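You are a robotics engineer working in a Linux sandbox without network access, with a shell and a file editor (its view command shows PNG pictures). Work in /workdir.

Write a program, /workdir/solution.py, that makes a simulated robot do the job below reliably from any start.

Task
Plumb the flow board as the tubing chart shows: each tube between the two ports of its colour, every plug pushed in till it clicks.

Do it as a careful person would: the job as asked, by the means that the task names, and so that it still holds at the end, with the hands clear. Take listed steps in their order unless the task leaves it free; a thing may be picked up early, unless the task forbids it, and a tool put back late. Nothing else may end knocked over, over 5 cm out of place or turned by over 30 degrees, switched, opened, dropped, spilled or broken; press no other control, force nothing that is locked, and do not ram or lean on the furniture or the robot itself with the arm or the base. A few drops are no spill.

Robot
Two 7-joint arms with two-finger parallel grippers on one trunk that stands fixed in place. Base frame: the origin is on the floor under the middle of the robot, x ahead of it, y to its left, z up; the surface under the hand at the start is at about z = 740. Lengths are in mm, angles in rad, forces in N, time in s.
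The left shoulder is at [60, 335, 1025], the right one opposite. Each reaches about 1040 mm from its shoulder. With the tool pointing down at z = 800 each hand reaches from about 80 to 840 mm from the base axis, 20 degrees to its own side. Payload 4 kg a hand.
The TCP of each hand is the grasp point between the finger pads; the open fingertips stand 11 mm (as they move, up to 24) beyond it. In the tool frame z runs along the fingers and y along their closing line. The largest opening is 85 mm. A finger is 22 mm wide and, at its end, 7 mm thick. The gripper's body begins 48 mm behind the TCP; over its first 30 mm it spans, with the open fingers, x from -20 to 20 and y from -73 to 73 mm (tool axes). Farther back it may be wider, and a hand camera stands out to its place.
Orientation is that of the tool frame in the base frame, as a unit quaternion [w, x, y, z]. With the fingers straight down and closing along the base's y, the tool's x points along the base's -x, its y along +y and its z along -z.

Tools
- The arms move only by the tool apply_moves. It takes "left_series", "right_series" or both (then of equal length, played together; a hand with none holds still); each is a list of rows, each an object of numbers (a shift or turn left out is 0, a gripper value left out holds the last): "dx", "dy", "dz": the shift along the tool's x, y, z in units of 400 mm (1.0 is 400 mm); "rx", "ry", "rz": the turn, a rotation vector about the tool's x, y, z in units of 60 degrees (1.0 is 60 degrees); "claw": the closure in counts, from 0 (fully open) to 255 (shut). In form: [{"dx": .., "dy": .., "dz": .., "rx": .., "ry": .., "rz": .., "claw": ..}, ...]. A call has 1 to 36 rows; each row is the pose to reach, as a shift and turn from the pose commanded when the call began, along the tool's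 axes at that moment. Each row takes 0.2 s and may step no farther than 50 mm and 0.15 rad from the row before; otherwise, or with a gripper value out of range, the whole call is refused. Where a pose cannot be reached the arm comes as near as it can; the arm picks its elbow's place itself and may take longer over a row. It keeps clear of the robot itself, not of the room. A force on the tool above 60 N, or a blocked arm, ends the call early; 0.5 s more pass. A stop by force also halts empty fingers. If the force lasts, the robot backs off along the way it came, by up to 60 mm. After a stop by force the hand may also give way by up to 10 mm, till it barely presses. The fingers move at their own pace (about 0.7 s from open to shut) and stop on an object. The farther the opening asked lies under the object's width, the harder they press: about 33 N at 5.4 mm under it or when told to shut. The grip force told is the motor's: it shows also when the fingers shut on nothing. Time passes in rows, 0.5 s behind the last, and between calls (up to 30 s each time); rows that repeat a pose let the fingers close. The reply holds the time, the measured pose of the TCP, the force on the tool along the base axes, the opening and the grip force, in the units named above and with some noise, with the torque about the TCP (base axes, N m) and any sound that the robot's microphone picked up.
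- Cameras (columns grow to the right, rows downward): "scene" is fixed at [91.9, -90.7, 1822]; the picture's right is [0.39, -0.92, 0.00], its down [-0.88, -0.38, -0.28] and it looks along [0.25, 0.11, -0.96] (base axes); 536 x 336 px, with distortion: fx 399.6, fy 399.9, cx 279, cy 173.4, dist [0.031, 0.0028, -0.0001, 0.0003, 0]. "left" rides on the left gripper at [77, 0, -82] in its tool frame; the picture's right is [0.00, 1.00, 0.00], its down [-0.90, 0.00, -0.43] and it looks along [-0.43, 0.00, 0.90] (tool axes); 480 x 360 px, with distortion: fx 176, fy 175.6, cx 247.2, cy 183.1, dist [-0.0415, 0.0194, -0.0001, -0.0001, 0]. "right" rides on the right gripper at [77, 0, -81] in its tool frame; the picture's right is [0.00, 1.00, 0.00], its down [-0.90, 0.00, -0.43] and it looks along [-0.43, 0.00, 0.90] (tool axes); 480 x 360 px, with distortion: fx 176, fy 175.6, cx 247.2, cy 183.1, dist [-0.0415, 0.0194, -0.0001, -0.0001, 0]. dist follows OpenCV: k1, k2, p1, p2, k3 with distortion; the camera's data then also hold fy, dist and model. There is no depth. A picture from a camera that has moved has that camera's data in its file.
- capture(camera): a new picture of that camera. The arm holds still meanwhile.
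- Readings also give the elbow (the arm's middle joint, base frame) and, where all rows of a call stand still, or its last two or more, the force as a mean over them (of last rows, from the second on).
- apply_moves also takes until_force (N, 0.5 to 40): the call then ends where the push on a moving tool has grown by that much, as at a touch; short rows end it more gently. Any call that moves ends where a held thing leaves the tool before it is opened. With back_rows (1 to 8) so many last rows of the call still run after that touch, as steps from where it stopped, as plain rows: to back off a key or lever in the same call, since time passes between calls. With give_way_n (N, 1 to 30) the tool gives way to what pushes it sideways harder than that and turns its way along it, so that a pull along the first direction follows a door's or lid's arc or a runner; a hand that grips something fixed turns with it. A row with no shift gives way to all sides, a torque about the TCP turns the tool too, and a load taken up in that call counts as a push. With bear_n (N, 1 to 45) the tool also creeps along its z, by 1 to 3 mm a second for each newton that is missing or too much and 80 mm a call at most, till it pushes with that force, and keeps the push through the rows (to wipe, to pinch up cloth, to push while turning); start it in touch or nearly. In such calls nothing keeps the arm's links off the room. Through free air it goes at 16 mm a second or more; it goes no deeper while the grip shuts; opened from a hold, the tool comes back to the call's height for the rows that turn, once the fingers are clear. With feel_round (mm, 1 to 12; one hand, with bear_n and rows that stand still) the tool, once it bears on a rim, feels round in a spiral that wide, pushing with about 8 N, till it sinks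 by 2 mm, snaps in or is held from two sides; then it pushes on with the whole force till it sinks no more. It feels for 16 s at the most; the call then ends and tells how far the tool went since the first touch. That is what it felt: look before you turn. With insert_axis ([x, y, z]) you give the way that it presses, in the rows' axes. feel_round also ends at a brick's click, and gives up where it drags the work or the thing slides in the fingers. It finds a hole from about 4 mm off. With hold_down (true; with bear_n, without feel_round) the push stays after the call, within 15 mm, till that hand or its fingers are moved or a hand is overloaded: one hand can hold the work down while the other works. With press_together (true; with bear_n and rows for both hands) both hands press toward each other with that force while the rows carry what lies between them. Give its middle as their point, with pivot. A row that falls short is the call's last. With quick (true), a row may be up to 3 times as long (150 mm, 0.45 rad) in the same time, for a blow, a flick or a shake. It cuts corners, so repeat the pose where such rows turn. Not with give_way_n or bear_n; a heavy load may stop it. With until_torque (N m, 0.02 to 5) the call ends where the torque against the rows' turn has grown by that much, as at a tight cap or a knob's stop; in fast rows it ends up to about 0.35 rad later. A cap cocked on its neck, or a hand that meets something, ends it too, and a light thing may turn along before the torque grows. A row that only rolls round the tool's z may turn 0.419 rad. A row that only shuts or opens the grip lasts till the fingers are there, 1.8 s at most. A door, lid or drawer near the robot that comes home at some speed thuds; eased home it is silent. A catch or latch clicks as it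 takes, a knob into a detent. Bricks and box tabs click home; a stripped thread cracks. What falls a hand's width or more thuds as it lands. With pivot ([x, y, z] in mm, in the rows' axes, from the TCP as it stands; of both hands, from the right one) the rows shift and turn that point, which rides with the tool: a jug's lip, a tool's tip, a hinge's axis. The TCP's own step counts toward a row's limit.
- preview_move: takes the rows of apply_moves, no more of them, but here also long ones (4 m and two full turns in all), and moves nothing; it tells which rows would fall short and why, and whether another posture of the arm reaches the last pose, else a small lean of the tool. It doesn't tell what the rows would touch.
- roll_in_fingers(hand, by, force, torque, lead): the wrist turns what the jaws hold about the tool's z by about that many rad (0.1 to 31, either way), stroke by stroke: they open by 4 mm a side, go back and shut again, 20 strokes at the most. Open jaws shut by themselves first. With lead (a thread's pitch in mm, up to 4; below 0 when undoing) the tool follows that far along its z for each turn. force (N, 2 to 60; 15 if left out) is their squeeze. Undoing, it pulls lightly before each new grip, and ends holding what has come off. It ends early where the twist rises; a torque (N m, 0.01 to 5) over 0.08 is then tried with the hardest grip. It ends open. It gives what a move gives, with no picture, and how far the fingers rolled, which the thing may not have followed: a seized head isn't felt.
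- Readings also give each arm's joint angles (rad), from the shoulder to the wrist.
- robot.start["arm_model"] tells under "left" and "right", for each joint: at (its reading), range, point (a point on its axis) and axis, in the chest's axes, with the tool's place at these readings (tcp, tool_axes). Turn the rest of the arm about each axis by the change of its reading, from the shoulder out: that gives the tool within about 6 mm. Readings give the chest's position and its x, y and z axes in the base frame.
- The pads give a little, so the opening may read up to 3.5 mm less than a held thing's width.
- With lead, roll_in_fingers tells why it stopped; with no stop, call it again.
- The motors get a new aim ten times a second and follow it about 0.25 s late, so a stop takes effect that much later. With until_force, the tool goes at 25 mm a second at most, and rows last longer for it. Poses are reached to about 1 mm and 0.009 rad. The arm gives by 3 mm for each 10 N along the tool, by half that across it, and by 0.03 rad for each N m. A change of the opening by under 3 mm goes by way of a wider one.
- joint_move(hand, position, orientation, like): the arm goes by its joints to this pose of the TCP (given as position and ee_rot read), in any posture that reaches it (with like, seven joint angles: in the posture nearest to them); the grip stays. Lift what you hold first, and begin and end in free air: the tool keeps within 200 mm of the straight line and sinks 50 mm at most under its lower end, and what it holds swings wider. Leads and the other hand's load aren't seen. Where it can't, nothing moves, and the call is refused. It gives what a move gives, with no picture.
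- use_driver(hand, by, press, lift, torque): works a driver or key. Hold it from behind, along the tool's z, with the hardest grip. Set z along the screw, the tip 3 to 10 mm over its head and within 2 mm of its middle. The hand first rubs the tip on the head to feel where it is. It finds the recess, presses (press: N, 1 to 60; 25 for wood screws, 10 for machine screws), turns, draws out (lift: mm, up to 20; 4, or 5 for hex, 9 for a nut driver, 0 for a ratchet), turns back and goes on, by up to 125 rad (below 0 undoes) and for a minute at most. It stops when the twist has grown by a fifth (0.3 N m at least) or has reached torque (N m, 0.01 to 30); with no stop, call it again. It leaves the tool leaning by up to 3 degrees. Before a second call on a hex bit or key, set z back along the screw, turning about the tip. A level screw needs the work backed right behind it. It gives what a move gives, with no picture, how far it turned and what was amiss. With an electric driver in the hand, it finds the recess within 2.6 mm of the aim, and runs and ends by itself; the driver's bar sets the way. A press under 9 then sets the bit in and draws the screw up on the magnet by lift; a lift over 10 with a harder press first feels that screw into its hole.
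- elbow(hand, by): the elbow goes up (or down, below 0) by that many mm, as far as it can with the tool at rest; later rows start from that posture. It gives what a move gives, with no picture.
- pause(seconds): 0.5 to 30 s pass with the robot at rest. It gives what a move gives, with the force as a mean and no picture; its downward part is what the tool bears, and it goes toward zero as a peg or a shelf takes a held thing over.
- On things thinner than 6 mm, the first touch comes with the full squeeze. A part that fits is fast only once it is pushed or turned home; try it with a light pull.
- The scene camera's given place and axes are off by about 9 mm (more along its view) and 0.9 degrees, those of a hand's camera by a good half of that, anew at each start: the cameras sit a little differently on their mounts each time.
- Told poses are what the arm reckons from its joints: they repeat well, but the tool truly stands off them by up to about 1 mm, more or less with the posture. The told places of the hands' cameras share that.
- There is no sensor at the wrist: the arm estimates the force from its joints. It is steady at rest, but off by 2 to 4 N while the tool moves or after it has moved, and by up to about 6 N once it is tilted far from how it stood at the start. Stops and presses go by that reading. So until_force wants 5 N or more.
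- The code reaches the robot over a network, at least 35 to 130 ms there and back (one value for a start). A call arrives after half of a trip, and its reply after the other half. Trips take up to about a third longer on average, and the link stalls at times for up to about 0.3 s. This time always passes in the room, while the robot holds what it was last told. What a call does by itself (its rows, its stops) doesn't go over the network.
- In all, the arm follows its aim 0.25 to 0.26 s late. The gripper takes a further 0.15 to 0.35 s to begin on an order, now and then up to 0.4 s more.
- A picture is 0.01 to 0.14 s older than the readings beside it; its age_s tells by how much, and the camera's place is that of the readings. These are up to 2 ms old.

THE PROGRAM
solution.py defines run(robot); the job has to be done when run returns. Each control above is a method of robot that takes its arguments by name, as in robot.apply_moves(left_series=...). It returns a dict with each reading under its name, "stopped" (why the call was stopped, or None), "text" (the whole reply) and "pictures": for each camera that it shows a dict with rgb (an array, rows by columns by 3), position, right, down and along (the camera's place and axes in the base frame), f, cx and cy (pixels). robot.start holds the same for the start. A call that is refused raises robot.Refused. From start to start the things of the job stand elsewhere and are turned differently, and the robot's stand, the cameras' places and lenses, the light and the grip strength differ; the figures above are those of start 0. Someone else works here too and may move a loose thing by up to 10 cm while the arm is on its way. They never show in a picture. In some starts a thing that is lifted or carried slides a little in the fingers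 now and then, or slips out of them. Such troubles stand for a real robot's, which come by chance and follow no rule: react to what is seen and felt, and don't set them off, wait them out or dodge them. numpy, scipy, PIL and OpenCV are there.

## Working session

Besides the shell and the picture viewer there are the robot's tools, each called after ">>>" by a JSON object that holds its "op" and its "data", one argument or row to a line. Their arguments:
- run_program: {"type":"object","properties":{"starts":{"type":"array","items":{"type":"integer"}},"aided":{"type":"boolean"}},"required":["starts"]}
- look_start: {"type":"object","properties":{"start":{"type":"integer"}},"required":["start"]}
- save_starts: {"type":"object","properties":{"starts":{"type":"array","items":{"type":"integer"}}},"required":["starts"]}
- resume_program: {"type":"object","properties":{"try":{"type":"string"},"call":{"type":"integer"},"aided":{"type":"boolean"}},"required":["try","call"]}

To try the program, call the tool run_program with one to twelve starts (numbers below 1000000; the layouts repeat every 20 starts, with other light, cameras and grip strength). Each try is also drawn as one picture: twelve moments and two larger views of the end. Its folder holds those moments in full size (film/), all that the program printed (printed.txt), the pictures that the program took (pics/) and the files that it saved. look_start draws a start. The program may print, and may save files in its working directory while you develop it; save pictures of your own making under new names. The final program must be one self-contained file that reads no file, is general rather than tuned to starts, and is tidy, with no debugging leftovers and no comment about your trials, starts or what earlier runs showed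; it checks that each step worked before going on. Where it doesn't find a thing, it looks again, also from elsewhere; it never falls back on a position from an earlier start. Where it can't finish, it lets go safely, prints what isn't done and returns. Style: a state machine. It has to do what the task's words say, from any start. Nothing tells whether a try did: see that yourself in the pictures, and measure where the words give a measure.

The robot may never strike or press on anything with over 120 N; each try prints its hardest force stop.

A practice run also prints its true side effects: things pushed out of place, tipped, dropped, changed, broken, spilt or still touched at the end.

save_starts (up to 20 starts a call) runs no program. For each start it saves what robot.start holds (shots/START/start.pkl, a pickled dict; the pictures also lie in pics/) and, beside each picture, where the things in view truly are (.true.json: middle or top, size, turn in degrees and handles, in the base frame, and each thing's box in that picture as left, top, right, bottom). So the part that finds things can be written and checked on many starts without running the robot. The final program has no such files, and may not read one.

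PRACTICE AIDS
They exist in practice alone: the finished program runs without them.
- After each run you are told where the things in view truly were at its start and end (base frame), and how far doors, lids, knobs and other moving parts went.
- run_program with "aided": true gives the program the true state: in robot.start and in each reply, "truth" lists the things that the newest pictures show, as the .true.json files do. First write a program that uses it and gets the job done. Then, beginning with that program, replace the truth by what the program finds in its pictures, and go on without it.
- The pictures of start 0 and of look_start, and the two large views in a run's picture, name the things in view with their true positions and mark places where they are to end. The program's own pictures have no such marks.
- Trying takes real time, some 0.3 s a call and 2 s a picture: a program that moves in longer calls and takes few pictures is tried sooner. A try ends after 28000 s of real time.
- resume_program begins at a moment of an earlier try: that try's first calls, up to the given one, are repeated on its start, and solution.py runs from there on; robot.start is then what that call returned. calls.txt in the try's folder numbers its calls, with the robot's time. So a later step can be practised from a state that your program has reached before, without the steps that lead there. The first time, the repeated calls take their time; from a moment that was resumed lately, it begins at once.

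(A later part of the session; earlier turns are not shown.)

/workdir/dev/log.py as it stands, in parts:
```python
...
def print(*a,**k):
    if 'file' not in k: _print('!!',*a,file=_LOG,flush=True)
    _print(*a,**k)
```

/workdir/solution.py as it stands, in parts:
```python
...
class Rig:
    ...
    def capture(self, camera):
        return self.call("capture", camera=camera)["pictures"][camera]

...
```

```bash
cd /workdir; sed -n 1,330p src/d_job.py
```

```text
# ---------------------------------------------------------------- the job

PARK_Z, PARK_ASIDE = 1070.0, 290.0
BENCH_HALF = 590.0
CARRY_STEP, PAIR_STEP = 26.0, 13.0
WIDE, AJAR, NARROW = 60.0, 30.0, 23.0
# Ways to take a lying plug: the camera toward its tip (1) or its tube (-1), the hand's lean,
# the plug's place between the pads, and a bonus. The first way leaves the plug ready.
WAYS = [(1, -48, (-1.5, 0, 25), 0.3), (-1, 0, (-2, 0, 19), 0.06), (-1, 25, (0.5, 0, 22), 0.04),
        (1, 0, (2, 0, 19), 0.02), (-1, -25, (-3, 0, 21), 0.0)]
# Where room is short, the fingers go nearer to the tip, nearer to the neck or on the tube, at a cost.
SHIFTS = {0: 0.0, 9: 0.35, -9: 0.5, -30: 0.6}
# A hanging plug is taken at this height, with this place between the pads and this slant.
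CATCH_Z, CATCH_POINT, CATCH_SLANT = 975.0, (4.0, 0.0, 20.2), 40.0
PORT_HEADING = 70.0
# How far the arm is asked to go beyond where it is held up; it pushes with about 3 N a mm.
LIGHT, GENTLE, FIRM = 3.3, 4.5, 8.0
SETBACKS_PER_TUBE = 12


class State(Enum):
    FIND_BOARD = auto()
    CALIBRATE = auto()
    READ_CHART = auto()
    CHOOSE_TUBE = auto()
    PICK_UP = auto()
    CATCH = auto()
    SWAP = auto()
    PLUG_IN = auto()
    CHECK = auto()
    RECOVER = auto()
    SEEK_BOARD = auto()
    UNPLUG = auto()
    PRESS_AGAIN = auto()
    PUT_DOWN = auto()
    FINISH = auto()
    DONE = auto()


@dataclass
class Grasp:
    plug: Plug
    way: tuple
    shift: float
    merit: float = 0.0

    def pose(self, hand, above=0.0):
        sense, lean, point, _ = self.way
        heading = hand.side * 40 + wrapped(heading_of(sense * self.plug.axis) - hand.side * 40)
        return pose(self.plug.middle + self.shift * self.plug.axis + above * UP, heading, lean, point)


def catch_pose(plug, heading):
    """The pose for taking a plug that points down, with the gripper clear of its tube."""
    ahead, aside, up = plug.axis @ turn(UP, heading)
    roll, tilt = np.degrees([np.arctan2(aside, -up), np.arcsin(-ahead)])
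    lean = min(CATCH_SLANT + max(tilt, 0), CATCH_SLANT + tilt + 7, 65)
    return pose(plug.middle, heading, lean, CATCH_POINT, np.clip(roll, -35, 35))


def port_pose(hand, place):
    """The pose at which the held plug stands upright with its tip at a place."""
    return pose(place, hand.side * PORT_HEADING, hand.slant, hand.plug.tip)


class Job:
    """The state machine: each state is the method of its name, which returns the next state."""

    def __init__(self, robot):
        self.rig = Rig(robot)
        self.hands = self.rig.hands
        self.board = self.chart = self.routes = self.colour = self.failed = None
        self.seated = set()
        self.setbacks = Counter()  # by tube, and by tube and state
        self.pushes = Counter()  # by port
        self.missed = []  # places at which taking a plug has been tried
        self.hang_z = CATCH_Z
        self.board_sought = False
        self.pops_answered = 0

    def step(self, state):
        try:
            return getattr(self, state.name.lower())()
        except (Setback, ValueError, cv2.error) as setback:
            print(f"{state.name.lower()} ({self.colour or 'setting up'}): {setback}")
        self.failed = state
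        self.setbacks.update([self.colour, (self.colour, state)])
        return State.RECOVER if self.setbacks[self.colour] < SETBACKS_PER_TUBE + 3 else State.FINISH

    def plumbed(self, colour):
        return bool(self.routes) and self.seated.issuperset(self.routes[colour])

    @property
    def waiting(self):
        """The tubes that are neither plumbed nor given up."""
        return [colour for colour in COLOURS if not self.plumbed(colour) and self.setbacks[colour] < SETBACKS_PER_TUBE]

    def next_for_tube(self):
        """The state that brings the tube in work on, from how its two plugs are now."""
        seated = len(self.seated.intersection(self.routes[self.colour]))
        held = sum(hand.plug is not None for hand in self.hands)
        if seated == 2:
            return State.CHOOSE_TUBE
        if seated + sum(hand.ready for hand in self.hands) == 2:
            return State.PLUG_IN
        return State.UNPLUG if seated else (State.PICK_UP, State.CATCH, State.SWAP)[held]

    def parking(self, hand, ahead=0.0, aside=PARK_ASIDE, z=PARK_Z, heading=0.0, lean=0.0):
        """A pose that is easy for the arm, at about this distance from the board's middle."""
        x, y, _ = self.board.origin
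        return hand.eased(pose(np.array([x + ahead, y + hand.side * aside, z]), heading, lean))

    def park(self, *hands):
        up = {hand: hand.eased(shifted(hand.pose, UP * max(0, 1000 - hand.position[2]))) for hand in hands}
        self.rig.move(up, {hand: self.parking(hand) for hand in hands})
        for hand in hands:
            if hand.twisted or abs(hand.joints[2]) > 0.4:
                with contextlib.suppress(Setback):
                    self.rig.straighten(hand, self.parking(hand))

    def loop_middles(self):
        """For each seated tube, the point between the necks of its plugs."""
        return [np.mean([seated_plug(self.board, name).middle for name in self.routes[colour]], axis=0) - NECK[0] * UP
                for colour in COLOURS if self.plumbed(colour)]

    def withdraw(self, hand, swerve=False):
        """Let go, and draw the fingers straight back so that they hook no tube; or swerve to the far side."""
        self.rig.grip(hand, max(hand.width, AJAR))
        if hand.position[2] >= 1040:
            return
        back, aside = -hand.axes[:, 2], hand.side * LEFT
        if swerve:
            steps = [40 * back, 30 * AHEAD + 20 * UP, 110 * UP, 70 * aside]
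        else:
            steps = [100 * back, 40 * aside + 80 * UP]
        *way, end = (shifted(hand.pose, shift) for shift in np.cumsum(steps, axis=0))
        self.rig.move(*({hand: goal} for goal in (*way, hand.eased(end))), step=30, touching=True)

    def overviews(self):
        """Both hands' views of the table, from one pair of places after the other."""
        self.park(*self.hands)
        for ahead, aside, heading in ((0, PARK_ASIDE, 0), (-20, 110, 60), (0, 430, 30), (90, 200, 0)):
            lookouts = {hand: self.parking(hand, ahead, aside, heading=hand.side * heading) for hand in self.hands}
            self.rig.move(lookouts, widths=dict.fromkeys(self.hands, OPEN), hold=2)
            views = {hand: self.rig.look(hand) for hand in self.hands}
            if aside == PARK_ASIDE:
                self.follow_board(list(views.values()))
            yield views

    def follow_board(self, views):
        """Take up the board's new place if the views show that it has been moved."""
        here = (*self.board.origin[:2], self.board.yaw)
        guesses = here + lattice(np.arange(-110, 111, 20), np.arange(-110, 111, 20), np.arange(-25, 26, 10))
        seen, quality = find_pattern(views, False, guesses, leeway=(10, 10, 0, 4))
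        _, quality_here = find_pattern(views, False, [here], leeway=np.zeros(4))
        moved = max(np.linalg.norm(port_place(seen, name) - port_place(self.board, name)) for name in PORTS)
        say("follow", seen.origin, seen.yaw, quality, quality_here / quality, moved)
        if quality > 0.42 and quality_here < 0.8 * quality:
            print(f"The board has moved by up to {moved:.0f} mm.")
            for hand in self.hands:
                self.board = hand.board = Frame(*seen.origin[:2], hand.board.origin[2], seen.yaw)

    # -- getting to know the place

    def find_board(self):
        rig = self.rig
        guesses = lattice(np.arange(240, 621, 20), np.arange(-300, 301, 20), np.arange(-120, -59, 12))
        for ahead, aside in ((430, 330), (350, 140), (540, 140)):
            views = [View(rig.capture("scene"))] + [rig.look(hand) for hand in self.hands]
            board, quality = find_pattern(views, False, guesses)
            say("board", board.origin, board.yaw, quality)
            rig.move({hand: shifted(hand.pose, UP * (PARK_Z - hand.position[2])) for hand in self.hands})
            if quality > 0.45:
                self.board = board
                return State.CALIBRATE
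            rig.move({hand: pose(np.array([ahead, hand.side * aside, PARK_Z]), 0) for hand in self.hands})
        raise Setback("the board isn't to be seen")

    def calibrate(self):
        for hand in self.hands:
            self.rig.straighten(hand, self.parking(hand))
        for hand in self.hands:
            sightings, colours = [], []
            for heading, lean, distance, aside in ((0, 0, 200, 0), (-50, 0, 130, 0), (35, 25, 110, 0),
                                                   (65, 25, 100, -20), (100, 25, 100, 30), (65, 0, 70, 60)):
                target = self.board.to_base([-hand.side * aside, 0, 0])
                target[2] = TABLE_Z + PORT_TOP
                self.rig.move({hand: pose(target, hand.side * heading, lean, (30, 0, distance))}, hold=2)
                view = self.rig.look(hand)
                seen, _ = find_pattern([view], False, [(*self.board.origin[:2], self.board.yaw)])
                rings = find_rings(view, seen)
                if len(rings) >= 3:
                    sightings.append((view, rings))
                    colours.append(plate_colour(view, seen))
            self.park(hand)
            if len(sightings) < 4:
                raise Setback(f"the {hand.name} camera doesn't see the ports")
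            board, mount, error = calibrate(sightings, self.board)
            say("calibrated", board.origin, board.yaw, mount[:3], np.degrees(mount[3:]), error, len(sightings))
            if error > 0.3:
                raise Setback(f"the {hand.name} camera's views of the ports don't agree")
            grey = np.median(colours, axis=0)
            hand.mount, hand.gains = mount, hand.gains * grey.mean() / grey
            self.board = hand.board = board
        return State.READ_CHART

    def read_chart(self):
        x, y, _ = self.board.origin
        guesses = lattice(x + np.arange(110, 360, 20), y + np.arange(-300, 301, 20), np.arange(-126, -53, 12))
        for aside, hand in itertools.product((0, 130), self.hands):
            self.rig.move({hand: self.parking(hand, 70, aside, 1050, lean=-48)}, hold=1)
            view = self.rig.look(hand)
            self.park(hand)
            self.chart, quality = find_pattern([view], True, guesses)
            self.routes = read_chart(view, self.chart) if quality > 0.5 else None
            say("chart", self.chart.origin, self.chart.yaw, quality, self.routes)
            if self.routes:
                return State.CHOOSE_TUBE
        raise Setback("the chart can't be read")

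    def choose_tube(self):
        """Work from the board's near right to its far left; a tube that can't be got waits for the rest."""
        if self.popped or not self.waiting:
            return State.CHECK
        in_order = sorted(self.waiting, key=lambda colour: sum(v - u for u, v in map(PORTS.get, self.routes[colour])))
        self.colour = min(in_order, key=lambda colour: self.setbacks[colour, State.PICK_UP] // 3)
        return self.next_for_tube()

    # -- taking a tube from where it lies

    def room(self, goal):
        """How many mm, up to 16, the hand keeps from the board and the chart in a pose."""
        points = goal[:3] + hand_points(NARROW) @ tool_axes(*goal[3:]).T
        by_board, by_chart = self.board.to_local(points), self.chart.to_local(points)
        if np.abs(points[:, 1] - self.board.origin[1]).max() > BENCH_HALF:
            return 0
        heights = (np.maximum(board_height(by_board, gap, self.seated), chart_height(by_chart, 2 * gap + 6))
                   for gap in range(0, 16, 2))
        return 2 * sum(np.all(height <= np.maximum(by_board[:, 2], 0)) for height in heights)

    def among_loops(self, goal):
        """How many mm the hand reaches, in a pose, into the room that the seated tubes may take."""
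        points = goal[:3] + hand_points(WIDE) @ tool_axes(*goal[3:]).T
        return max([0] + [LOOP_REACH - np.linalg.norm(points - middle, axis=1).min()
                          for middle in self.loop_middles()])

    def cleared(self, hand, goal, way):
        """An easy pose, shifted along a way till the hand can hook no seated tube."""
        while self.among_loops(hand.eased(goal)):
            goal = shifted(goal, 10 * way)
        return hand.eased(goal)

    def approach(self, hand, grasp):
        """The poses on the way to just above a plug; the hand turns before it leans, or its wrist would flip."""
        near = grasp.pose(hand, 55)
        return self.cleared(hand, pose(grasp.plug.middle + 150 * UP, near[3]), UP + hand.side * LEFT), near

    def grasps(self, hand, view, plugs):
        """The grasps on these plugs that have room, the most promising first."""
        found = []
        for plug, (shift, cost) in itertools.product(plugs, SHIFTS.items()):
            misses = sum(plug.distance(place) < 22 for place in self.missed)
            merit = min(plug.score, 0.7) - cost - 0.5 * crowding(view, plug, shift) - 0.3 * misses
            for way in WAYS:
                grasp = Grasp(plug, way, shift)
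                if room := self.room(grasp.pose(hand)):
                    bonus = way[3] * (-0.2 if misses % 2 else 0.2 if shift else 1)
                    grasp.merit = merit + bonus - 0.6 / room - 0.005 * self.among_loops(grasp.pose(hand))
                    found.append(grasp)
        say("choices", [(p.middle.round(), p.score.round(2)) for p in plugs], [(g.plug.middle.round(), g.way[:2], g.shift, round(g.merit, 2)) for g in sorted(found, key=lambda grasp: -grasp.merit)[:1]])
        return sorted(found, key=lambda grasp: -grasp.merit)

    def sighted_plugs(self):
        """Places where a plug of the tube in work seems to lie, each with the hand for it."""
        for views in self.overviews():
            sighted = []
            for view in views.values():
                for plug in find_lying(view, self.colour, self.board, self.chart)[:4]:
                    hand = self.hands[int(plug.middle[1] < self.board.origin[1])]
                    if plug.score > 0.15:
                        sighted += [(grasp.merit + plug.score, hand, plug.middle)
                                    for grasp in self.grasps(hand, view, [plug])[:1]]
            for _, hand, place in sorted(sighted, key=lambda entry: -entry[0])[:2]:
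                yield hand, place

    def look_closely(self, hand, place):
        """Go above the best plug near a place; the grasp on it as two near views show it, or None."""
        rig = self.rig
        rig.move({hand: self.cleared(hand, pose(place + 170 * UP, hand.side * 70), UP)}, widths={hand: WIDE}, hold=1)
        above = rig.look(hand)
        plugs = [plug for plug in find_lying(above, self.colour, hand.board, self.chart)
                 if plug.distance(place) < 150]
        plugs = [plug for plug in plugs[:3] if plug.score > max(0.25, 0.6 * plugs[0].score)]
        for _ in range(2):
            grasp = next((grasp for grasp in self.grasps(hand, above, plugs)
                          if rig.reaches(hand, *self.approach(hand, grasp), grasp.pose(hand))), None)
            if not grasp:
                break
            high, near = self.approach(hand, grasp)
            say("loops", [round(self.among_loops(p)) for a, b in ((hand.pose, high), (high, near), (near, grasp.pose(hand))) for p in np.linspace(a, b, 4)[1:]])
            rig.move({hand: high}, {hand: near}, hold=1)
            views = [above, rig.look(hand)]
            flat = fit_plug(views, self.colour, grasp.plug, LYING)
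            propped = find_propped(views, self.colour, grasp.plug)
            say("fit", flat, grasp.way[:2], grasp.shift)
            say("propped", propped)
            plug = propped if propped and propped.score > flat.score + 0.17 else flat
            plug.middle[2] = max(plug.middle[2], hand.board.origin[2] + BODY[2])
            if plug.score < 0.38:
                break
            grasp.plug, plugs = plug, [plug]
            if abs(wrapped(grasp.pose(hand)[3] - hand.heading)) < 35 and self.room(grasp.pose(hand)):
                return grasp
            rig.move({hand: high})
        return None

    def pick_up(self):
        rig = self.rig
        for hand, place in self.sighted_plugs():
            if grasp := self.look_closely(hand, place):
                break
            self.missed.append(place)
            self.park(hand)
        else:
            raise Setback("no plug of this tube can be got at")
        plug, goal = grasp.plug, grasp.pose(hand)
        self.missed.append(plug.middle)
        goal[3] = hand.heading + wrapped(goal[3] - hand.heading)
```

```bash
cd /workdir; sed -n 330,800p src/d_job.py
```

```text
        goal[3] = hand.heading + wrapped(goal[3] - hand.heading)
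        rig.move({hand: shifted(goal, 30 * UP)}, widths={hand: NARROW}, hold=3)
        rig.move({hand: goal}, touching=True, until_force=10)
        rig.take(hand, plug, by_tube=grasp.shift < NECK[0])
        say("held", hand.plug, hand.ready)
        high = pose(plug.middle + 340 * UP - 50 * plug.axis, np.clip(hand.heading, -130, 130))
        rig.move({hand: shifted(hand.pose, 60 * UP)}, {hand: hand.eased(high)}, step=CARRY_STEP)
        say(rig.look(hand).focal)
        return self.next_for_tube()

    # -- getting both plugs ready

    def catch_place(self, holder):
        return np.array([np.clip(self.board.origin[0] + 20, 405, 430), holder.side * 50, CATCH_Z])

    def hanging_pose(self, hand):
        """The pose at which the held tube arches toward the other hand, down to the catch place."""
        if hand.slant > 0:
            heading, lean, aside = hand.side * 90, np.clip(hand.slant - 27, 12, 30), 42
        else:
            heading, lean, aside = -hand.side * 90, -25, -52
        drop = np.interp(abs(hand.slant - lean), (0, 27, 65, 90), (235, 264, 283, 295)) - 25 * hand.on_tube
        return pose(self.catch_place(hand) + aside * level(heading) + drop * UP, heading, lean, hand.plug.middle)

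    def wait_till_still(self, hand):
        """A view of the hanging tube at rest."""
        view = self.rig.look(hand)
        for seconds in (0.7, 2.2, 0.7, 4.2, 0.7, 6.2, 0.7, 8.2, 0.7):
            self.rig.call("pause", seconds=seconds)
            before, view = view, self.rig.look(hand)
            if not stirred(before, view, self.colour):
                break
        return view

    def sight_hanging(self, hand, place):
        """The plug that hangs near a place, and the two views that show it."""
        for *headings, above in ((55, 105, 25), (40, 88, 55), (70, 115, 5)):
            first, second = (pose(place + 70 * level(heading) + above * UP, heading, CATCH_SLANT, CATCH_POINT)
                             for heading in hand.side * np.array(headings))
            self.rig.move({hand: shifted(first, hand.side * 70 * LEFT)}, {hand: first}, widths={hand: OPEN}, hold=3)
            views = [self.wait_till_still(hand)]
            self.rig.move({hand: second}, hold=1)
            views.append(self.rig.look(hand))
            if not self.rig.other(hand).plug:
                raise Setback("the tube slipped from the hand that held it up")
            plug = find_hanging(views, self.colour, place)
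            say("hanging", plug, place)
            if plug and plug.score > 0.36 and plug.distance(place) < 60:
                return plug, views
            if plug and plug.score > 0.3:
                place = plug.middle
        raise Setback("the hanging plug isn't to be seen")

    def catch(self):
        rig = self.rig
        holder = next(hand for hand in self.hands if hand.plug)
        hand, high = rig.other(holder), self.hanging_pose(holder)
        if holder.twisted and holder.position[2] > CATCH_Z:
            with contextlib.suppress(Setback):
                rig.straighten(holder, holder.eased(pose(holder.position, np.clip(holder.heading, -90, 90))))
        aside = np.clip(holder.position[1] - high[1], -220, 220)
        detour = [{holder: holder.eased(shifted(high, aside * LEFT))}] if abs(aside) > 60 else []
        rig.move(*detour, {holder: high}, step=CARRY_STEP)
        place = self.catch_place(holder)
        for heading in hand.side * np.array([85, 50, 105]):
            plug, views = self.sight_hanging(hand, place)
            goal = catch_pose(plug, heading)
            outside = shifted(goal, 40 * level(heading))
            rig.move({hand: outside}, {hand: goal}, widths={hand: 45}, step=20, hold=1)
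            views.append(rig.look(hand))
            now = fit_plug(views[2:], self.colour, plug, SHIFTED)
            across = np.linalg.norm(np.cross(now.middle - plug.middle, unit(plug.middle - views[2].position)))
            say("now", plug, now, across, now.distance(plug.middle))
            if now.score > 0.45 and across < 3 and now.distance(plug.middle) < 9:
                break
            rig.move({hand: outside})
            place = plug.middle
        else:
            raise Setback("the hanging plug doesn't stay between the fingers")
        rig.grip(hand, 26)
        rig.take(hand, sharpen_plug(views, plug, FREE))
        say("held", hand.plug, hand.ready)
        self.hang_z = plug.middle[2]
        say(rig.look(hand).focal)
        if not hand.ready:
            raise Setback(f"the plug sits askew in the {hand.name} hand")
        return self.next_for_tube()

    def swap(self):
        """The hand with the better hold goes up, and the other lets its plug hang."""
        rig = self.rig
        giver, keeper = sorted(self.hands, key=lambda hand: (hand.ready, hand.on_plug, -hand.position[2]))
        low = np.append(self.catch_place(keeper)[:2], max(self.hang_z, CATCH_Z) + 60) + giver.side * 55 * LEFT
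        lean = np.copysign(35, giver.slant)
        rig.move({keeper: self.hanging_pose(keeper), giver: pose(low, giver.heading, lean, giver.plug.middle)},
                 step=PAIR_STEP)
        rig.grip(giver, 50)
        away = shifted(giver.pose, -50 * giver.axes[:, 2])
        rig.move({giver: away}, {giver: shifted(away, giver.side * 90 * LEFT)}, step=CARRY_STEP)
        return self.next_for_tube()

    # -- plugging in

    def port_of(self, hand):
        """The port of the tube in work that lies on this hand's side."""
        return sorted(self.routes[self.colour], key=PORTS.get)[self.hands.index(hand)]

    def plug_in(self):
        """The right hand goes first, so that the left one tips the loop away from the free ports."""
        rig = self.rig
        *followers, hand = [hand for hand in self.hands if hand.ready]
        name = self.port_of(hand)
        port = port_place(hand.board, name)
        legs = [{hand: port_pose(hand, port + height * UP),
                 **{other: port_pose(other, port + (height + 50) * UP + other.side * 160 * LEFT)
                    for other in followers}} for height in ((150, 25) if followers else (70, 25))]
        rig.move(*legs, step=PAIR_STEP, hold=1)
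        if not (self.sight_ports(hand, port) or self.board_sought):
            return State.SEEK_BOARD
        port, self.board_sought = port_place(hand.board, name), False
        if self.pushes[name]:
            self.sweep(hand, port, hand.heading + (130, 180, 230, 0)[self.pushes[name] % 4])
        self.pushes[name] += 1
        if not self.push_home(hand, port, 5 if self.pushes[name] % 2 else 9):
            rig.nudge(hand, 40 * UP, step=10)
            hand.ready = self.pushes[name] % 2 == 1
            raise Setback(f"the plug didn't click in the port '{name}'")
        self.seated.add(name)
        self.withdraw(hand, swerve=self.beside_loops(hand))
        return self.next_for_tube()

    def beside_loops(self, hand):
        """Whether the hand's way back leads along loops, all on the near side, that a knuckle could catch."""
        loops = np.reshape(self.loop_middles(), (-1, 3)) - hand.position
        return np.any(loops @ level(hand.heading) > 0) and np.all(loops @ AHEAD < -20)

    def sight_ports(self, hand, port):
        """Whether the hand sees a free port near this one; its frame of the board follows what it sees."""
        rings = {name: place for name, place in find_rings(self.rig.look(hand), hand.board, reach=20).items()
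                 if name not in self.seated and np.linalg.norm(place - port) < 115}
        say("rings", {name: place - port_place(hand.board, name) for name, place in rings.items()})
        if rings and min(np.linalg.norm(place - port_place(hand.board, name)) for name, place in rings.items()) > 1.8:
            hand.board = aligned(hand.board, rings)
        return bool(rings)

    def sweep(self, hand, port, heading):
        """Brush aside, with the plug's tip, any tube that lies over the port."""
        way = ((-16, 25), (-16, 3), (22, 3), (0, 8))
        self.rig.move(*({hand: port_pose(hand, port + out * level(heading) + up * UP)} for out, up in way),
                      step=8, touching=True, until_force=12)

    def push_home(self, hand, port, search):
        """Push the plug in; if it misses, feel round for the hole as far as `search`. Did it click?"""
        rig, snaps = self.rig, self.rig.heard["snap"]
        above = {hand: port_pose(hand, port + 3 * UP)}
        for _ in range(2):
            rig.move(above, step=5, hold=1, touching=True, until_force=12)
        say("above", hand.tip - port)
        self.press(hand, port, GENTLE, snaps)
        if rig.heard["snap"] == snaps:
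            say(rig.look(hand).focal)
            rig.move({hand: port_pose(hand, port + (max(hand.tip[2] - port[2], 0) + 3) * UP)}, touching=True)
            rig.nudge(hand, 0 * UP, hold=3, bear_n=12, feel_round=search, insert_axis=hand.plug.axis.tolist())
            say("felt", hand.tip - port)
            self.press(hand, port, FIRM, snaps)
        return rig.heard["snap"] > snaps

    def press(self, hand, port, limit, snaps):
        """Push down till the plug doesn't yield: firmly once its tip is in, lightly after the click."""
        rig, aim = self.rig, hand.position[2]
        while hand.position[2] - aim <= limit and port[2] - hand.tip[2] < 18:
            rig.nudge(hand, -3.5 * UP, step=2)
            aim -= 3.5
            say("press", hand.tip - port, hand.position[2] - aim)
            if rig.heard["snap"] > snaps:
                limit = LIGHT
            elif port[2] - hand.tip[2] > 2.5:
                limit = FIRM
        say("pushed", hand.tip - port, rig.heard["snap"] - snaps)
        rig.nudge(hand, max(hand.position[2] - aim - 1, 0) * UP)

    @property
    def popped(self):
        """Whether a plug that counts as seated has been heard to pop, with nothing done about it yet."""
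        heard = self.rig.heard
        return len(self.seated) > heard["snap"] - heard["pop"] and heard["pop"] > self.pops_answered

    def check(self):
        """See that every plug still stands in its port."""
        unseen = {name: colour for colour, names in self.routes.items() for name in self.seated.intersection(names)}
        for views in self.overviews():
            for hand, view in views.items():
                unseen = {name: colour for name, colour in unseen.items()
                          if not shows_plug(view, colour, seated_plug(hand.board, name))}
            if not unseen:
                return State.PRESS_AGAIN if self.popped else State.CHOOSE_TUBE if self.waiting else State.FINISH
        print(f"check: no plug is to be seen in {', '.join(unseen)}")
        self.seated -= set(unseen)
        self.setbacks.update(dict.fromkeys(unseen.values(), 3))
        return State.CHOOSE_TUBE

    # -- when something has gone wrong

    def recover(self):
        """Get the empty hands clear, and start afresh where a step keeps failing."""
        if not self.routes:
            return State.FIND_BOARD if self.setbacks[None] < 3 else State.FINISH
        if self.setbacks[self.colour, State.CHECK] >= 3:
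            return State.FINISH
        for hand in self.hands:
            if not hand.plug:
                self.withdraw(hand)
                if self.failed is State.RECOVER:
                    self.rig.straighten(hand, self.parking(hand))
                self.park(hand)
        if not any(hand.plug for hand in self.hands):
            return State.CHOOSE_TUBE
        repeated = (self.failed in (State.CATCH, State.SWAP, State.UNPLUG)
                    and self.setbacks[self.colour, self.failed] % 2 == 0)
        if repeated or self.setbacks[self.colour] >= SETBACKS_PER_TUBE:
            return State.PUT_DOWN
        return self.next_for_tube()

    def seek_board(self):
        """Look for the board from above: with the empty hand, or with both while they hold the tube."""
        lookers = [hand for hand in self.hands if not hand.plug]
        if lookers:
            self.park(*lookers)
        else:
            lookers = self.hands
            self.rig.move({hand: shifted(hand.pose, 130 * UP) for hand in lookers},
                          {hand: self.parking(hand, 0, 90, heading=hand.side * 50) for hand in lookers},
                          step=PAIR_STEP, hold=1)
        self.follow_board([self.rig.look(hand) for hand in lookers])
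        self.board_sought = True
        return State.PLUG_IN

    def take_seated(self, hand):
        """Take the plug in this hand's port; the fingers come down shut, so that no loop gets between them."""
        rig, plug = self.rig, seated_plug(hand.board, self.port_of(hand))
        heading = hand.side * (PORT_HEADING + (0, 25, -25)[self.setbacks[self.colour, State.UNPLUG] % 3])
        goal = catch_pose(plug, heading)
        outside = shifted(goal, 30 * level(heading) + 20 * UP)
        rig.move({hand: shifted(outside, 40 * level(heading) + 160 * UP)}, {hand: outside}, widths={hand: SHUT})
        rig.grip(hand, AJAR)
        for _ in range(2):
            rig.move({hand: goal}, step=5, touching=True, until_force=12)
        say(rig.look(hand).focal)
        rig.take(hand, plug)

    def unplug(self):
        """Draw the tube's seated plug out again, so that its other plug can be taken anew."""
        rig = self.rig
        hand = next(hand for hand in self.hands if self.port_of(hand) in self.seated)
        other, port = rig.other(hand), port_place(self.board, self.port_of(hand))
        if other.plug:
            rig.move({other: port_pose(other, port + 80 * UP + other.side * 160 * LEFT)}, step=PAIR_STEP)
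        else:
            next(self.overviews())
        self.take_seated(hand)
        self.seated.remove(self.port_of(hand))
        rig.nudge(hand, 20 * UP, step=4)
        rig.move({holder: shifted(holder.pose, 130 * UP) for holder in self.hands if holder.plug}, step=PAIR_STEP)
        say(rig.look(hand).focal)
        return self.next_for_tube()

    def press_again(self):
        """A plug has popped but still stands in its port: push on one after the other till it clicks."""
        for self.colour, hand in itertools.product(COLOURS, self.hands):
            if self.popped and self.port_of(hand) in self.seated:
                with contextlib.suppress(Setback):
                    self.take_seated(hand)
                    self.press(hand, port_place(hand.board, self.port_of(hand)), FIRM, self.rig.heard["snap"])
                self.withdraw(hand, swerve=self.beside_loops(hand))
                self.park(hand)
        self.pops_answered = self.rig.heard["pop"]
        return State.CHECK

    def put_down(self):
        """Let go of the tube: where it is if one end is seated, else on the table beside the board."""
        rig = self.rig
        holders = sorted((hand for hand in self.hands if hand.plug), key=lambda hand: hand.position[2])
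        for hand in holders:
            if hand is holders[-1] and not self.seated.intersection(self.routes[self.colour]):
                heading = np.copysign(90, hand.heading)
                way = ((PARK_ASIDE, 1200), (PARK_ASIDE, PARK_Z), (430, TABLE_Z + 50))
                rig.move({hand: hand.eased(shifted(hand.pose, max(1200 - hand.position[2], 0) * UP))},
                         *({hand: self.parking(hand, 0, aside, z, heading)} for aside, z in way), step=CARRY_STEP)
                self.missed.append(np.append(hand.position[:2], TABLE_Z))
            self.withdraw(hand)
            self.park(hand)
        return State.CHOOSE_TUBE

    def finish(self):
        for hand in self.hands if self.board else ():
            try:
                self.withdraw(hand)
                self.park(hand)
            except Setback as setback:
                print(f"finish: {setback}")
        undone = [colour for colour in COLOURS if not self.plumbed(colour)]
        print(f"Not plumbed: {', '.join(undone)}." if undone else "All tubes are plumbed as the chart shows.")
        return State.DONE


def run(robot):
    job = Job(robot)
    state = State.FIND_BOARD
    while state is not State.DONE:
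        state = job.step(state)
```

```bash
cd /workdir; cat dev/probe1.py; echo ------; cat dev/probe2.py; echo -----; cat runs/036_start200/printed.txt; cat mk.py; ls dev
```

```text
def run(robot):
    rig = Rig(robot); L, R = rig.hands
    def snap(tag):
        r = rig.call("capture", camera="left")
        cv2.imwrite(f"p_{tag}_l.png", r["pictures"]["left"]["rgb"][..., ::-1])
        r2 = rig.call("capture", camera="right")
        cv2.imwrite(f"p_{tag}_r.png", r2["pictures"]["right"]["rgb"][..., ::-1])
        print(tag, R.pose.round(), r2.get("right_force"), {k: v for k, v in rig.heard.items() if k != "None"}, [(t["name"][6:], t["centre"]) for t in r["truth"] if "green" in t["name"]])
    snap("0")
    rig.grip(R, AJAR)
    for k in range(4):
        rig.nudge(R, -25 * R.axes[:, 2]); snap(f"{k+1}")
    for k in range(3):
        rig.nudge(R, (-40 * LEFT + 80 * UP) / 3); snap(f"{k+5}")
------

def run(robot):
    rig = Rig(robot); L, R = rig.hands
    def snap(tag):
        r = rig.call("capture", camera="left")
        cv2.imwrite(f"p_{tag}_l.png", r["pictures"]["left"]["rgb"][..., ::-1])
        r = rig.call("capture", camera="right")
        cv2.imwrite(f"p_{tag}_r.png", r["pictures"]["right"]["rgb"][..., ::-1])
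        print(tag, L.pose.round(), {k: v for k, v in rig.heard.items() if k != "None"}, [t["centre"] for t in r["truth"] if "blue" in t["name"] or "board" in t["name"]])
    snap("0")
    rig.nudge(L, 20 * UP, step=4); snap("1")
    for k in range(5):
        rig.nudge(L, 26 * UP, step=13); snap(f"{k+2}")
-----
pick_up (green): the plug slipped from the left hand
plug_in (blue): the plug didn't click in the port 'column in'
plug_in (blue): the plug didn't click in the port 'column in'
The board has moved by up to 94 mm.
check: no plug is to be seen in column in
unplug (blue): the left hand didn't arrive: stopped in row 9 (left hand): the held thing left the tool; the commanded pose is now the measured one
recover (blue): the right hand didn't arrive: stopped in row 2 (left hand): the force on the tool passed its limit at 166 N (the readings are from after the stop); the commanded pose is now the measured one
pick_up (blue): the left hand shut to 0.0 mm, not on a plug
pick_up (blue): the left hand shut to 0.0 mm, not on a plug
catch (blue): the hanging plug doesn't stay between the fingers
catch (blue): the hanging plug doesn't stay between the fingers
catch (blue): the hanging plug doesn't stay between the fingers
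Not plumbed: blue.
"""mk.py final | dev [stop-expr] [run call]"""
import sys,re,pickle,base64
src=''.join(open(f'/workdir/src/{n}.py').read() for n in('a_model','b_vision','c_robot','d_job'))
if sys.argv[1]=='final':
    src=re.sub(r'(?m)^ *say\(.*\n','',src)
else:
    stop=sys.argv[2] if len(sys.argv)>2 else 'False'; res=None
    if len(sys.argv)>3: res=base64.b64encode(pickle.dumps(pickle.load(open(sys.argv[3]+'/snaps.pkl','rb'))[int(sys.argv[4])])).decode()
    src+=open('/workdir/dev/log.py').read()+f'_RESUME={res!r}\n_STOP=lambda job,state: {stop}\n'
compile(src,'solution.py','exec'); open('/workdir/solution.py','w').write(src)
ba7.pkl
base.py
boardtr.py
caps.py
catches.py
e1.py
e2.py
e3.py
e4.py
e5.py
ed.py
elb.py
ends.py
evboard.py
evboard2.py
evboard3.py
evhang.py
evheld.py
evpick.py
evring.py
evring2.py
fp.py
geo.py
hangs.py
inhand.py
jumps.py
kin.py
log.py
loops.py
loops2.py
lying.py
m7.pkl
picks.py
ports.py
probe1.py
probe2.py
seated.py
show.py
tr.py
tv.py
unused.py
x.py
x1.py
x_pop.py
x_pop2.py
x_sweep.py
zoom.py
```

```bash
cd /workdir; cat src/a_model.py; grep -n "^def \|^class " src/b_vision.py
```

```text
"""Plumb the flow board as its tubing chart shows.

The program finds the board, calibrates both hand cameras on its ports and reads the chart.
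For each tube, one hand lifts a plug so that the other plug hangs tip down, where the second
hand takes it. If the first hand's hold doesn't suit for pushing, the hands change roles and
it takes its plug anew in the same way. Then both plugs are pushed into their ports till they
click. At the end the cameras check every port. Lengths are in mm, angles in degrees.
"""
import contextlib
import itertools
import re
from collections import Counter
from dataclasses import dataclass
from enum import Enum, auto

import cv2
import numpy as np
from scipy.ndimage import maximum_filter
from scipy.optimize import least_squares
from scipy.spatial.transform import Rotation

# ---------------------------------------------------------------- the things of the job

TABLE_Z = 740.0
COLOURS = ("red", "yellow", "green", "blue", "black")

# Board frame: u to the right along the long side, v away from the robot, z up from the table.
PLATE_HALF = (175.0, 98.0)
PLATE_TOP = 17.0
PORT_TOP = 45.0
PORTS = {
    "pump": (-140, 30), "injector 1": (-77, -33), "injector 2": (-77, 13),
    "injector 3": (-31, 13), "injector 4": (-31, -33), "column in": (20, 60),
    "column out": (145, 60), "cell in": (85, -15), "cell out": (130, -15), "waste": (40, -68),
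}
RINGED_PORTS = [name for name in PORTS if not name.startswith("column")]
RING_RADIUS, HOLE_RADIUS = 9.0, 3.0
# Middle, half size, corner radius, height, colour on the board, colour on the chart.
BLOCKS = [
    ((-140, 45), (22.5, 42.5), 0, 45, (55, 115, 120), (95, 155, 145)),
    ((-54, -10), (50, 50), 50, 45, (75, 75, 85), (150, 150, 150)),
    ((82, 60), (48, 7), 0, 39, (125, 85, 170), (130, 130, 130)),
    ((20, 60), (15, 15), 0, 45, (225, 195, 150), (170, 140, 95)),
    ((145, 60), (15, 15), 0, 45, (225, 195, 150), (170, 140, 95)),
    ((108, -22), (41, 25), 0, 45, (95, 98, 112), (140, 140, 145)),
    ((40, -68), (18, 18), 0, 45, (230, 125, 45), (195, 125, 65)),
]
PLATE_RGB, PAPER_RGB = (165, 162, 162), (190, 182, 165)

# The chart is a leaning sheet with an enlarged drawing of the board.
CHART_HALF_WIDTH, CHART_LENGTH, CHART_DEPTH, CHART_LEAN = 210.0, 300.0, 195.0, 62.0
CHART_SCALE, CHART_MIDDLE = 1.1, 167.0

# Parts of a plug: from and to along its axis (0 is its middle, the tip is ahead), and radius.
NECK, BODY, TIP = (-20.0, -14.0, 3.5), (-14.0, 10.0, 7.0), (10.0, 20.0, 2.5)
TUBE_RADIUS = 1.6
LOOP_REACH = 135.0  # a seated tube stays this near to the point between the necks of its plugs

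UP = np.array([0.0, 0.0, 1.0])
AHEAD = np.array([1.0, 0.0, 0.0])
LEFT = np.array([0.0, 1.0, 0.0])
FINGERS_DOWN = np.diag([1.0, -1.0, -1.0])


# ---------------------------------------------------------------- geometry

def unit(vectors):
    return vectors / (np.linalg.norm(vectors, axis=-1, keepdims=True) + 1e-12)


def level(heading):
    """The level unit vector with this heading."""
    angle = np.radians(heading)
    return np.stack([np.cos(angle), np.sin(angle), 0 * angle], axis=-1)


def heading_of(vector):
    return np.degrees(np.arctan2(vector[1], vector[0]))


def wrapped(angle):
    return (angle + 180) % 360 - 180


def turn(axis, angle):
    return Rotation.from_rotvec(np.radians(angle) * axis).as_matrix()


def tool_axes(heading, roll=0.0, lean=0.0):
    """Fingers down, the camera on the side of `heading`; the wrist leans to that side and rolls across."""
    return turn(UP, heading) @ turn(AHEAD, roll) @ turn(LEFT, lean) @ FINGERS_DOWN


def lattice(*ranges):
    return np.stack(np.meshgrid(*ranges, indexing="ij"), axis=-1).reshape(-1, len(ranges))


def climb(score, start, spread, rounds=10, count=300):
    """Maximise a vectorised score near `start` by the cross-entropy method."""
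    random = np.random.default_rng(0)
    best = middle = np.array(start, float)
    spread = np.array(spread, float)
    for _ in range(rounds):
        tries = np.vstack([best, middle + spread * random.standard_normal((count, len(best)))])
        scores = score(tries)
        elite = tries[np.argsort(-scores)[:count // 12]]
        best, middle = elite[0], elite.mean(axis=0)
        spread = 0.3 * spread + 0.7 * elite.std(axis=0)
    return best, scores.max()


class Frame:
    """The place of a thing that stands on the table."""

    def __init__(self, x, y, z, yaw):
        self.origin = np.array([x, y, z], float)
        self.yaw = yaw
        self.axes = turn(UP, yaw)

    def to_base(self, points):
        return self.origin + np.asarray(points, float) @ self.axes.T

    def to_local(self, points):
        return (points - self.origin) @ self.axes


@dataclass
class Plug:
    middle: np.ndarray
    axis: np.ndarray
    score: float = 0.0

    @property
    def tip(self):
        return self.middle + TIP[1] * self.axis

    def distance(self, place):
        return np.linalg.norm(self.middle - place)


def port_place(board, name):
    return board.to_base([*PORTS[name], PORT_TOP])


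def seated_plug(board, name):
    return Plug(port_place(board, name) + BODY[1] * UP, -UP)


def outline_gap(points, middle, half, radius=0.0):
    """Distance of points from a rounded rectangle, negative inside."""
    over = np.abs(points[..., :2] - middle) - half + radius
    return np.linalg.norm(np.maximum(over, 0), axis=-1) + np.minimum(over.max(axis=-1), 0) - radius


def board_height(local, margin=0.0, plugged=()):
    """Height of the board, with plugs in these ports, over the table at points of its own frame."""
    height = PLATE_TOP * (outline_gap(local, (0, 0), PLATE_HALF) < margin)
    for middle, half, radius, top, _, _ in BLOCKS:
        height = np.maximum(height, top * (outline_gap(local, middle, half, radius) < margin))
    for name in plugged:
        on_plug = outline_gap(local, PORTS[name], BODY[2], BODY[2]) < margin
        height = np.maximum(height, (PORT_TOP + BODY[1] - NECK[0]) * on_plug)
    return height


def chart_height(local, margin):
    """Height of the chart over the table at points of its frame, whose origin is at its foot."""
    lean = np.radians(CHART_LEAN)
    rise = np.clip((local[..., 1] + margin) * np.tan(lean), 0, CHART_LENGTH * np.sin(lean) + margin)
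    half = (CHART_HALF_WIDTH, CHART_DEPTH / 2)
    return rise * (outline_gap(local, (0, CHART_DEPTH / 2), half) < margin)


def on_chart(uv):
    """Where points of the board are drawn, in the chart's frame."""
    lean = np.radians(CHART_LEAN)
    rise = CHART_MIDDLE + CHART_SCALE * uv[..., 1]
    return np.stack([CHART_SCALE * uv[..., 0], rise * np.cos(lean), rise * np.sin(lean)], axis=-1)


def finger_end(width):
    """How far the fingertips stand beyond the TCP at this opening."""
    return np.interp(width, (0, 14, 35, 60, 85), (24.2, 24.0, 23.0, 18.8, 11.0))


def finger_boxes(width):
    """Boxes around both fingers and their links, as (low, high) for tool x, y and z."""
    end, half = finger_end(width), width / 2
    boxes = [((-11, 11), (half - 0.5, half + 10), (end - 38, end)),
             ((-14, 14), (half + 2, half + 26), (end - 56, end - 36)),
             ((-14, 14), (half + 8, min(half + 44, 73)), (end - 64, end - 44)),
             ((-20, 20), (0, 73), (-80, -46))]
    return boxes + [(x, (-y[1], -y[0]), z) for x, y, z in boxes]


def hand_points(width):
    """Points all over the hand, its camera and its wrist, in the tool frame."""
    bulk = [((-50, 45), (-45, 45), (-360, -80)), ((45, 98), (-25, 25), (-125, -78)),
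            ((45, 85), (-50, 50), (-200, -140))]
    return np.vstack([lattice(*(np.linspace(*span, 5) for span in box))
                      for box in finger_boxes(width) + bulk])

7:def ramp(values, low, high):
11:def likeness(rgb, colour, ground):
28:class Camera:
52:class View(Camera):
100:def shades(rgb):
106:def pattern(chart):
120:def find_pattern(views, chart, guesses, leeway=(10, 10, 6, 4)):
148:def peak(scores):
157:def find_rings(view, board, reach=6.0, cell=0.4):
178:def aligned(board, rings):
189:def calibrate(sightings, board):
209:def plate_colour(view, board):
216:def read_chart(view, chart):
235:def outline_points(camera, middles, axes, marks):
265:def plug_scores(view, colour, middles, axes):
278:def edge_marks():
292:def find_edges(view, plug, reach):
311:def sharpen_plug(views, plug, leeway):
329:def fit_plug(views, colour, guess, leeway, usual_axis=None):
349:def distinct(plugs):
358:def search_plugs(views, colour, places, axes, leeway, count):
377:def find_lying(view, colour, board, chart):
389:def find_propped(views, colour, seen):
397:def crowding(view, plug, along):
404:def stirred(before, after, colour):
411:def find_hanging(views, colour, near):
421:def shows_plug(view, colour, plug):
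```

```bash
cd /workdir; cat > dev/probe0.py <<'E'

def run(robot):
    print(robot.start["text"][:1500] if "text" in robot.start else {k: v for k, v in robot.start.items() if k not in ("pictures", "arm_model", "truth")})
    for cam in ("left", "right", "scene"):
        r = robot.capture(camera=cam)
        cv2.imwrite(f"p_{cam}.png", r["pictures"][cam]["rgb"][..., ::-1])
        print(cam, [(t["name"], t["centre"]) for t in r.get("truth", []) if "blue" in t["name"] or "board" in t["name"]])
E
cat final_v8.py dev/probe0.py > solution.py
```

```text
(no output)
```

>>> {"op": "resume_program", "data": {
  "try": "runs/036_start200",
  "call": 415,
  "aided": true
}}

```text
start 200: the program ran to its end; ended at 736 s after 3 calls; force stops 0; side effects: none; picture: runs/037_start200/film.png
truly, at the start (base frame, mm): red tube middle [447.0, -254.0, 743.0]; red tube plug middle [359.0, -200.0, 747.0], turned 69.0 degrees; red tube plug middle [364.0, -244.0, 747.0], turned 137.0 degrees; yellow tube middle [515.0, -214.0, 743.0]; yellow tube plug middle [484.0, -60.0, 747.0], turned 8.0 degrees; yellow tube plug middle [546.0, -369.0, 747.0], turned -172.0 degrees; blue tube middle [442.0, -314.0, 743.0]; blue tube plug middle [345.0, -321.0, 747.0], turned 111.0 degrees; blue tube plug middle [369.0, -378.0, 747.0], turned 109.0 degrees; green tube middle [369.0, 415.0, 743.0]; green tube plug middle [282.0, 458.0, 747.0], turned 82.0 degrees; green tube plug middle [274.0, 392.0, 747.0], turned 82.0 degrees; black tube middle [392.0, 268.0, 743.0]; black tube plug middle [318.0, 332.0, 747.0], turned 67.0 degrees; black tube plug middle [294.0, 271.0, 747.0], turned 67.0 degrees; tubing chart middle [682.0, 28.0, 873.0], turned -102.0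 degrees
truly, at the end (base frame, mm): red tube middle [326.0, 110.0, 819.0]; red tube plug middle [324.0, 43.0, 796.0], turned -76.0 degrees; red tube plug middle [397.0, 95.0, 795.0], turned 53.0 degrees; yellow tube middle [328.0, 33.0, 844.0]; yellow tube plug middle [371.0, 35.0, 795.0], turned 71.0 degrees; yellow tube plug middle [362.0, -10.0, 796.0], turned -73.0 degrees; blue tube middle [308.0, -126.0, 858.0]; blue tube plug middle [319.0, -3.0, 877.0], turned 92.0 degrees; blue tube plug middle [256.0, -217.0, 752.0], turned 147.0 degrees; green tube middle [307.0, -179.0, 814.0]; green tube plug middle [383.0, -191.0, 795.0], turned -59.0 degrees; green tube plug middle [318.0, -120.0, 795.0], turned 62.0 degrees; black tube middle [250.0, -148.0, 828.0]; black tube plug middle [273.0, -68.0, 796.0], turned 61.0 degrees; black tube plug middle [311.0, -165.0, 795.0], turned -102.0 degrees; flow board middle [346.0, -39.0, 762.0], turned -99.0 degrees
time: 735.9
left_position: [321.8, 5.3, 893.9]
left_ee_rot: [0.198, 0.768, 0.543, -0.277]
left_force: [-0.4, -0.5, -1.2]
left_torque: [0.15, 0.01, 0.03]
left_width: 13.7
left_grasp_force: 26.4
left_joint angles: [0.419, 0.469, 0.031, 2.124, -1.061, 0.841, -0.768]
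left_elbow: [236.0, 257.1, 1400.0]
right_position: [433.2, -328.2, 1070.6]
right_ee_rot: [0.002, 1.0, 0.001, -0.001]
right_force: [-0.7, -0.4, -0.6]
right_torque: [-0.01, -0.1, 0.02]
right_width: 85.2
right_grasp_force: 0.1
right_joint angles: [0.094, 0.154, 0.108, 1.611, -0.014, 1.381, 0.016]
right_elbow: [125.7, -329.1, 1440.0]
left joints allow a turn about the tool's z of: [5.934, -2.443]
chest position: [-0.1, 0.2, 1024.8]
chest axes: [[1.0, 0.0, 0.0001], [0.0, 1.0, -0.0001], [-0.0001, 0.0001, 1.0]]
stopped in row 9 (left hand): the held thing left the tool; the commanded pose is now the measured one
left [('blue tube', [308.0, -126.0, 858.0]), ('blue tube plug', [319.0, -3.0, 877.0]), ('blue tube plug', [256.0, -217.0, 752.0]), ('flow board', [346.0, -39.0, 762.0])]
right [('blue tube', [308.0, -126.0, 858.0]), ('blue tube plug', [319.0, -3.0, 877.0]), ('blue tube plug', [256.0, -217.0, 752.0]), ('flow board', [346.0, -39.0, 762.0])]
scene [('blue tube', [308.0, -126.0, 858.0]), ('blue tube plug', [319.0, -3.0, 877.0]), ('blue tube plug', [256.0, -217.0, 752.0]), ('flow board', [346.0, -39.0, 762.0])]
```

```bash
cd /workdir; ls runs/037_start200; cat > dev/pm.py <<'E'
import sys, cv2, numpy as np, glob
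cols=int(sys.argv[1]); scale=float(sys.argv[2]); fs=sys.argv[3:]
ims=[]
for f in fs:
    im=cv2.imread(f); im=cv2.resize(im,(int(480*scale),int(360*scale)),interpolation=cv2.INTER_CUBIC)
    cv2.putText(im,f.split('/')[-1][:-4],(4,16),0,0.5,(0,255,255),1); ims.append(im)
while len(ims)%cols: ims.append(0*ims[0])
cv2.imwrite('/workdir/v/a.png',np.vstack([np.hstack(ims[i:i+cols]) for i in range(0,len(ims),cols)]))
E
python dev/pm.py 2 1.6 runs/037_start200/p_*.png
```

```text
calls.txt
film
film.png
p_left.png
p_right.png
p_scene.png
pics
printed.txt
solution.py
```

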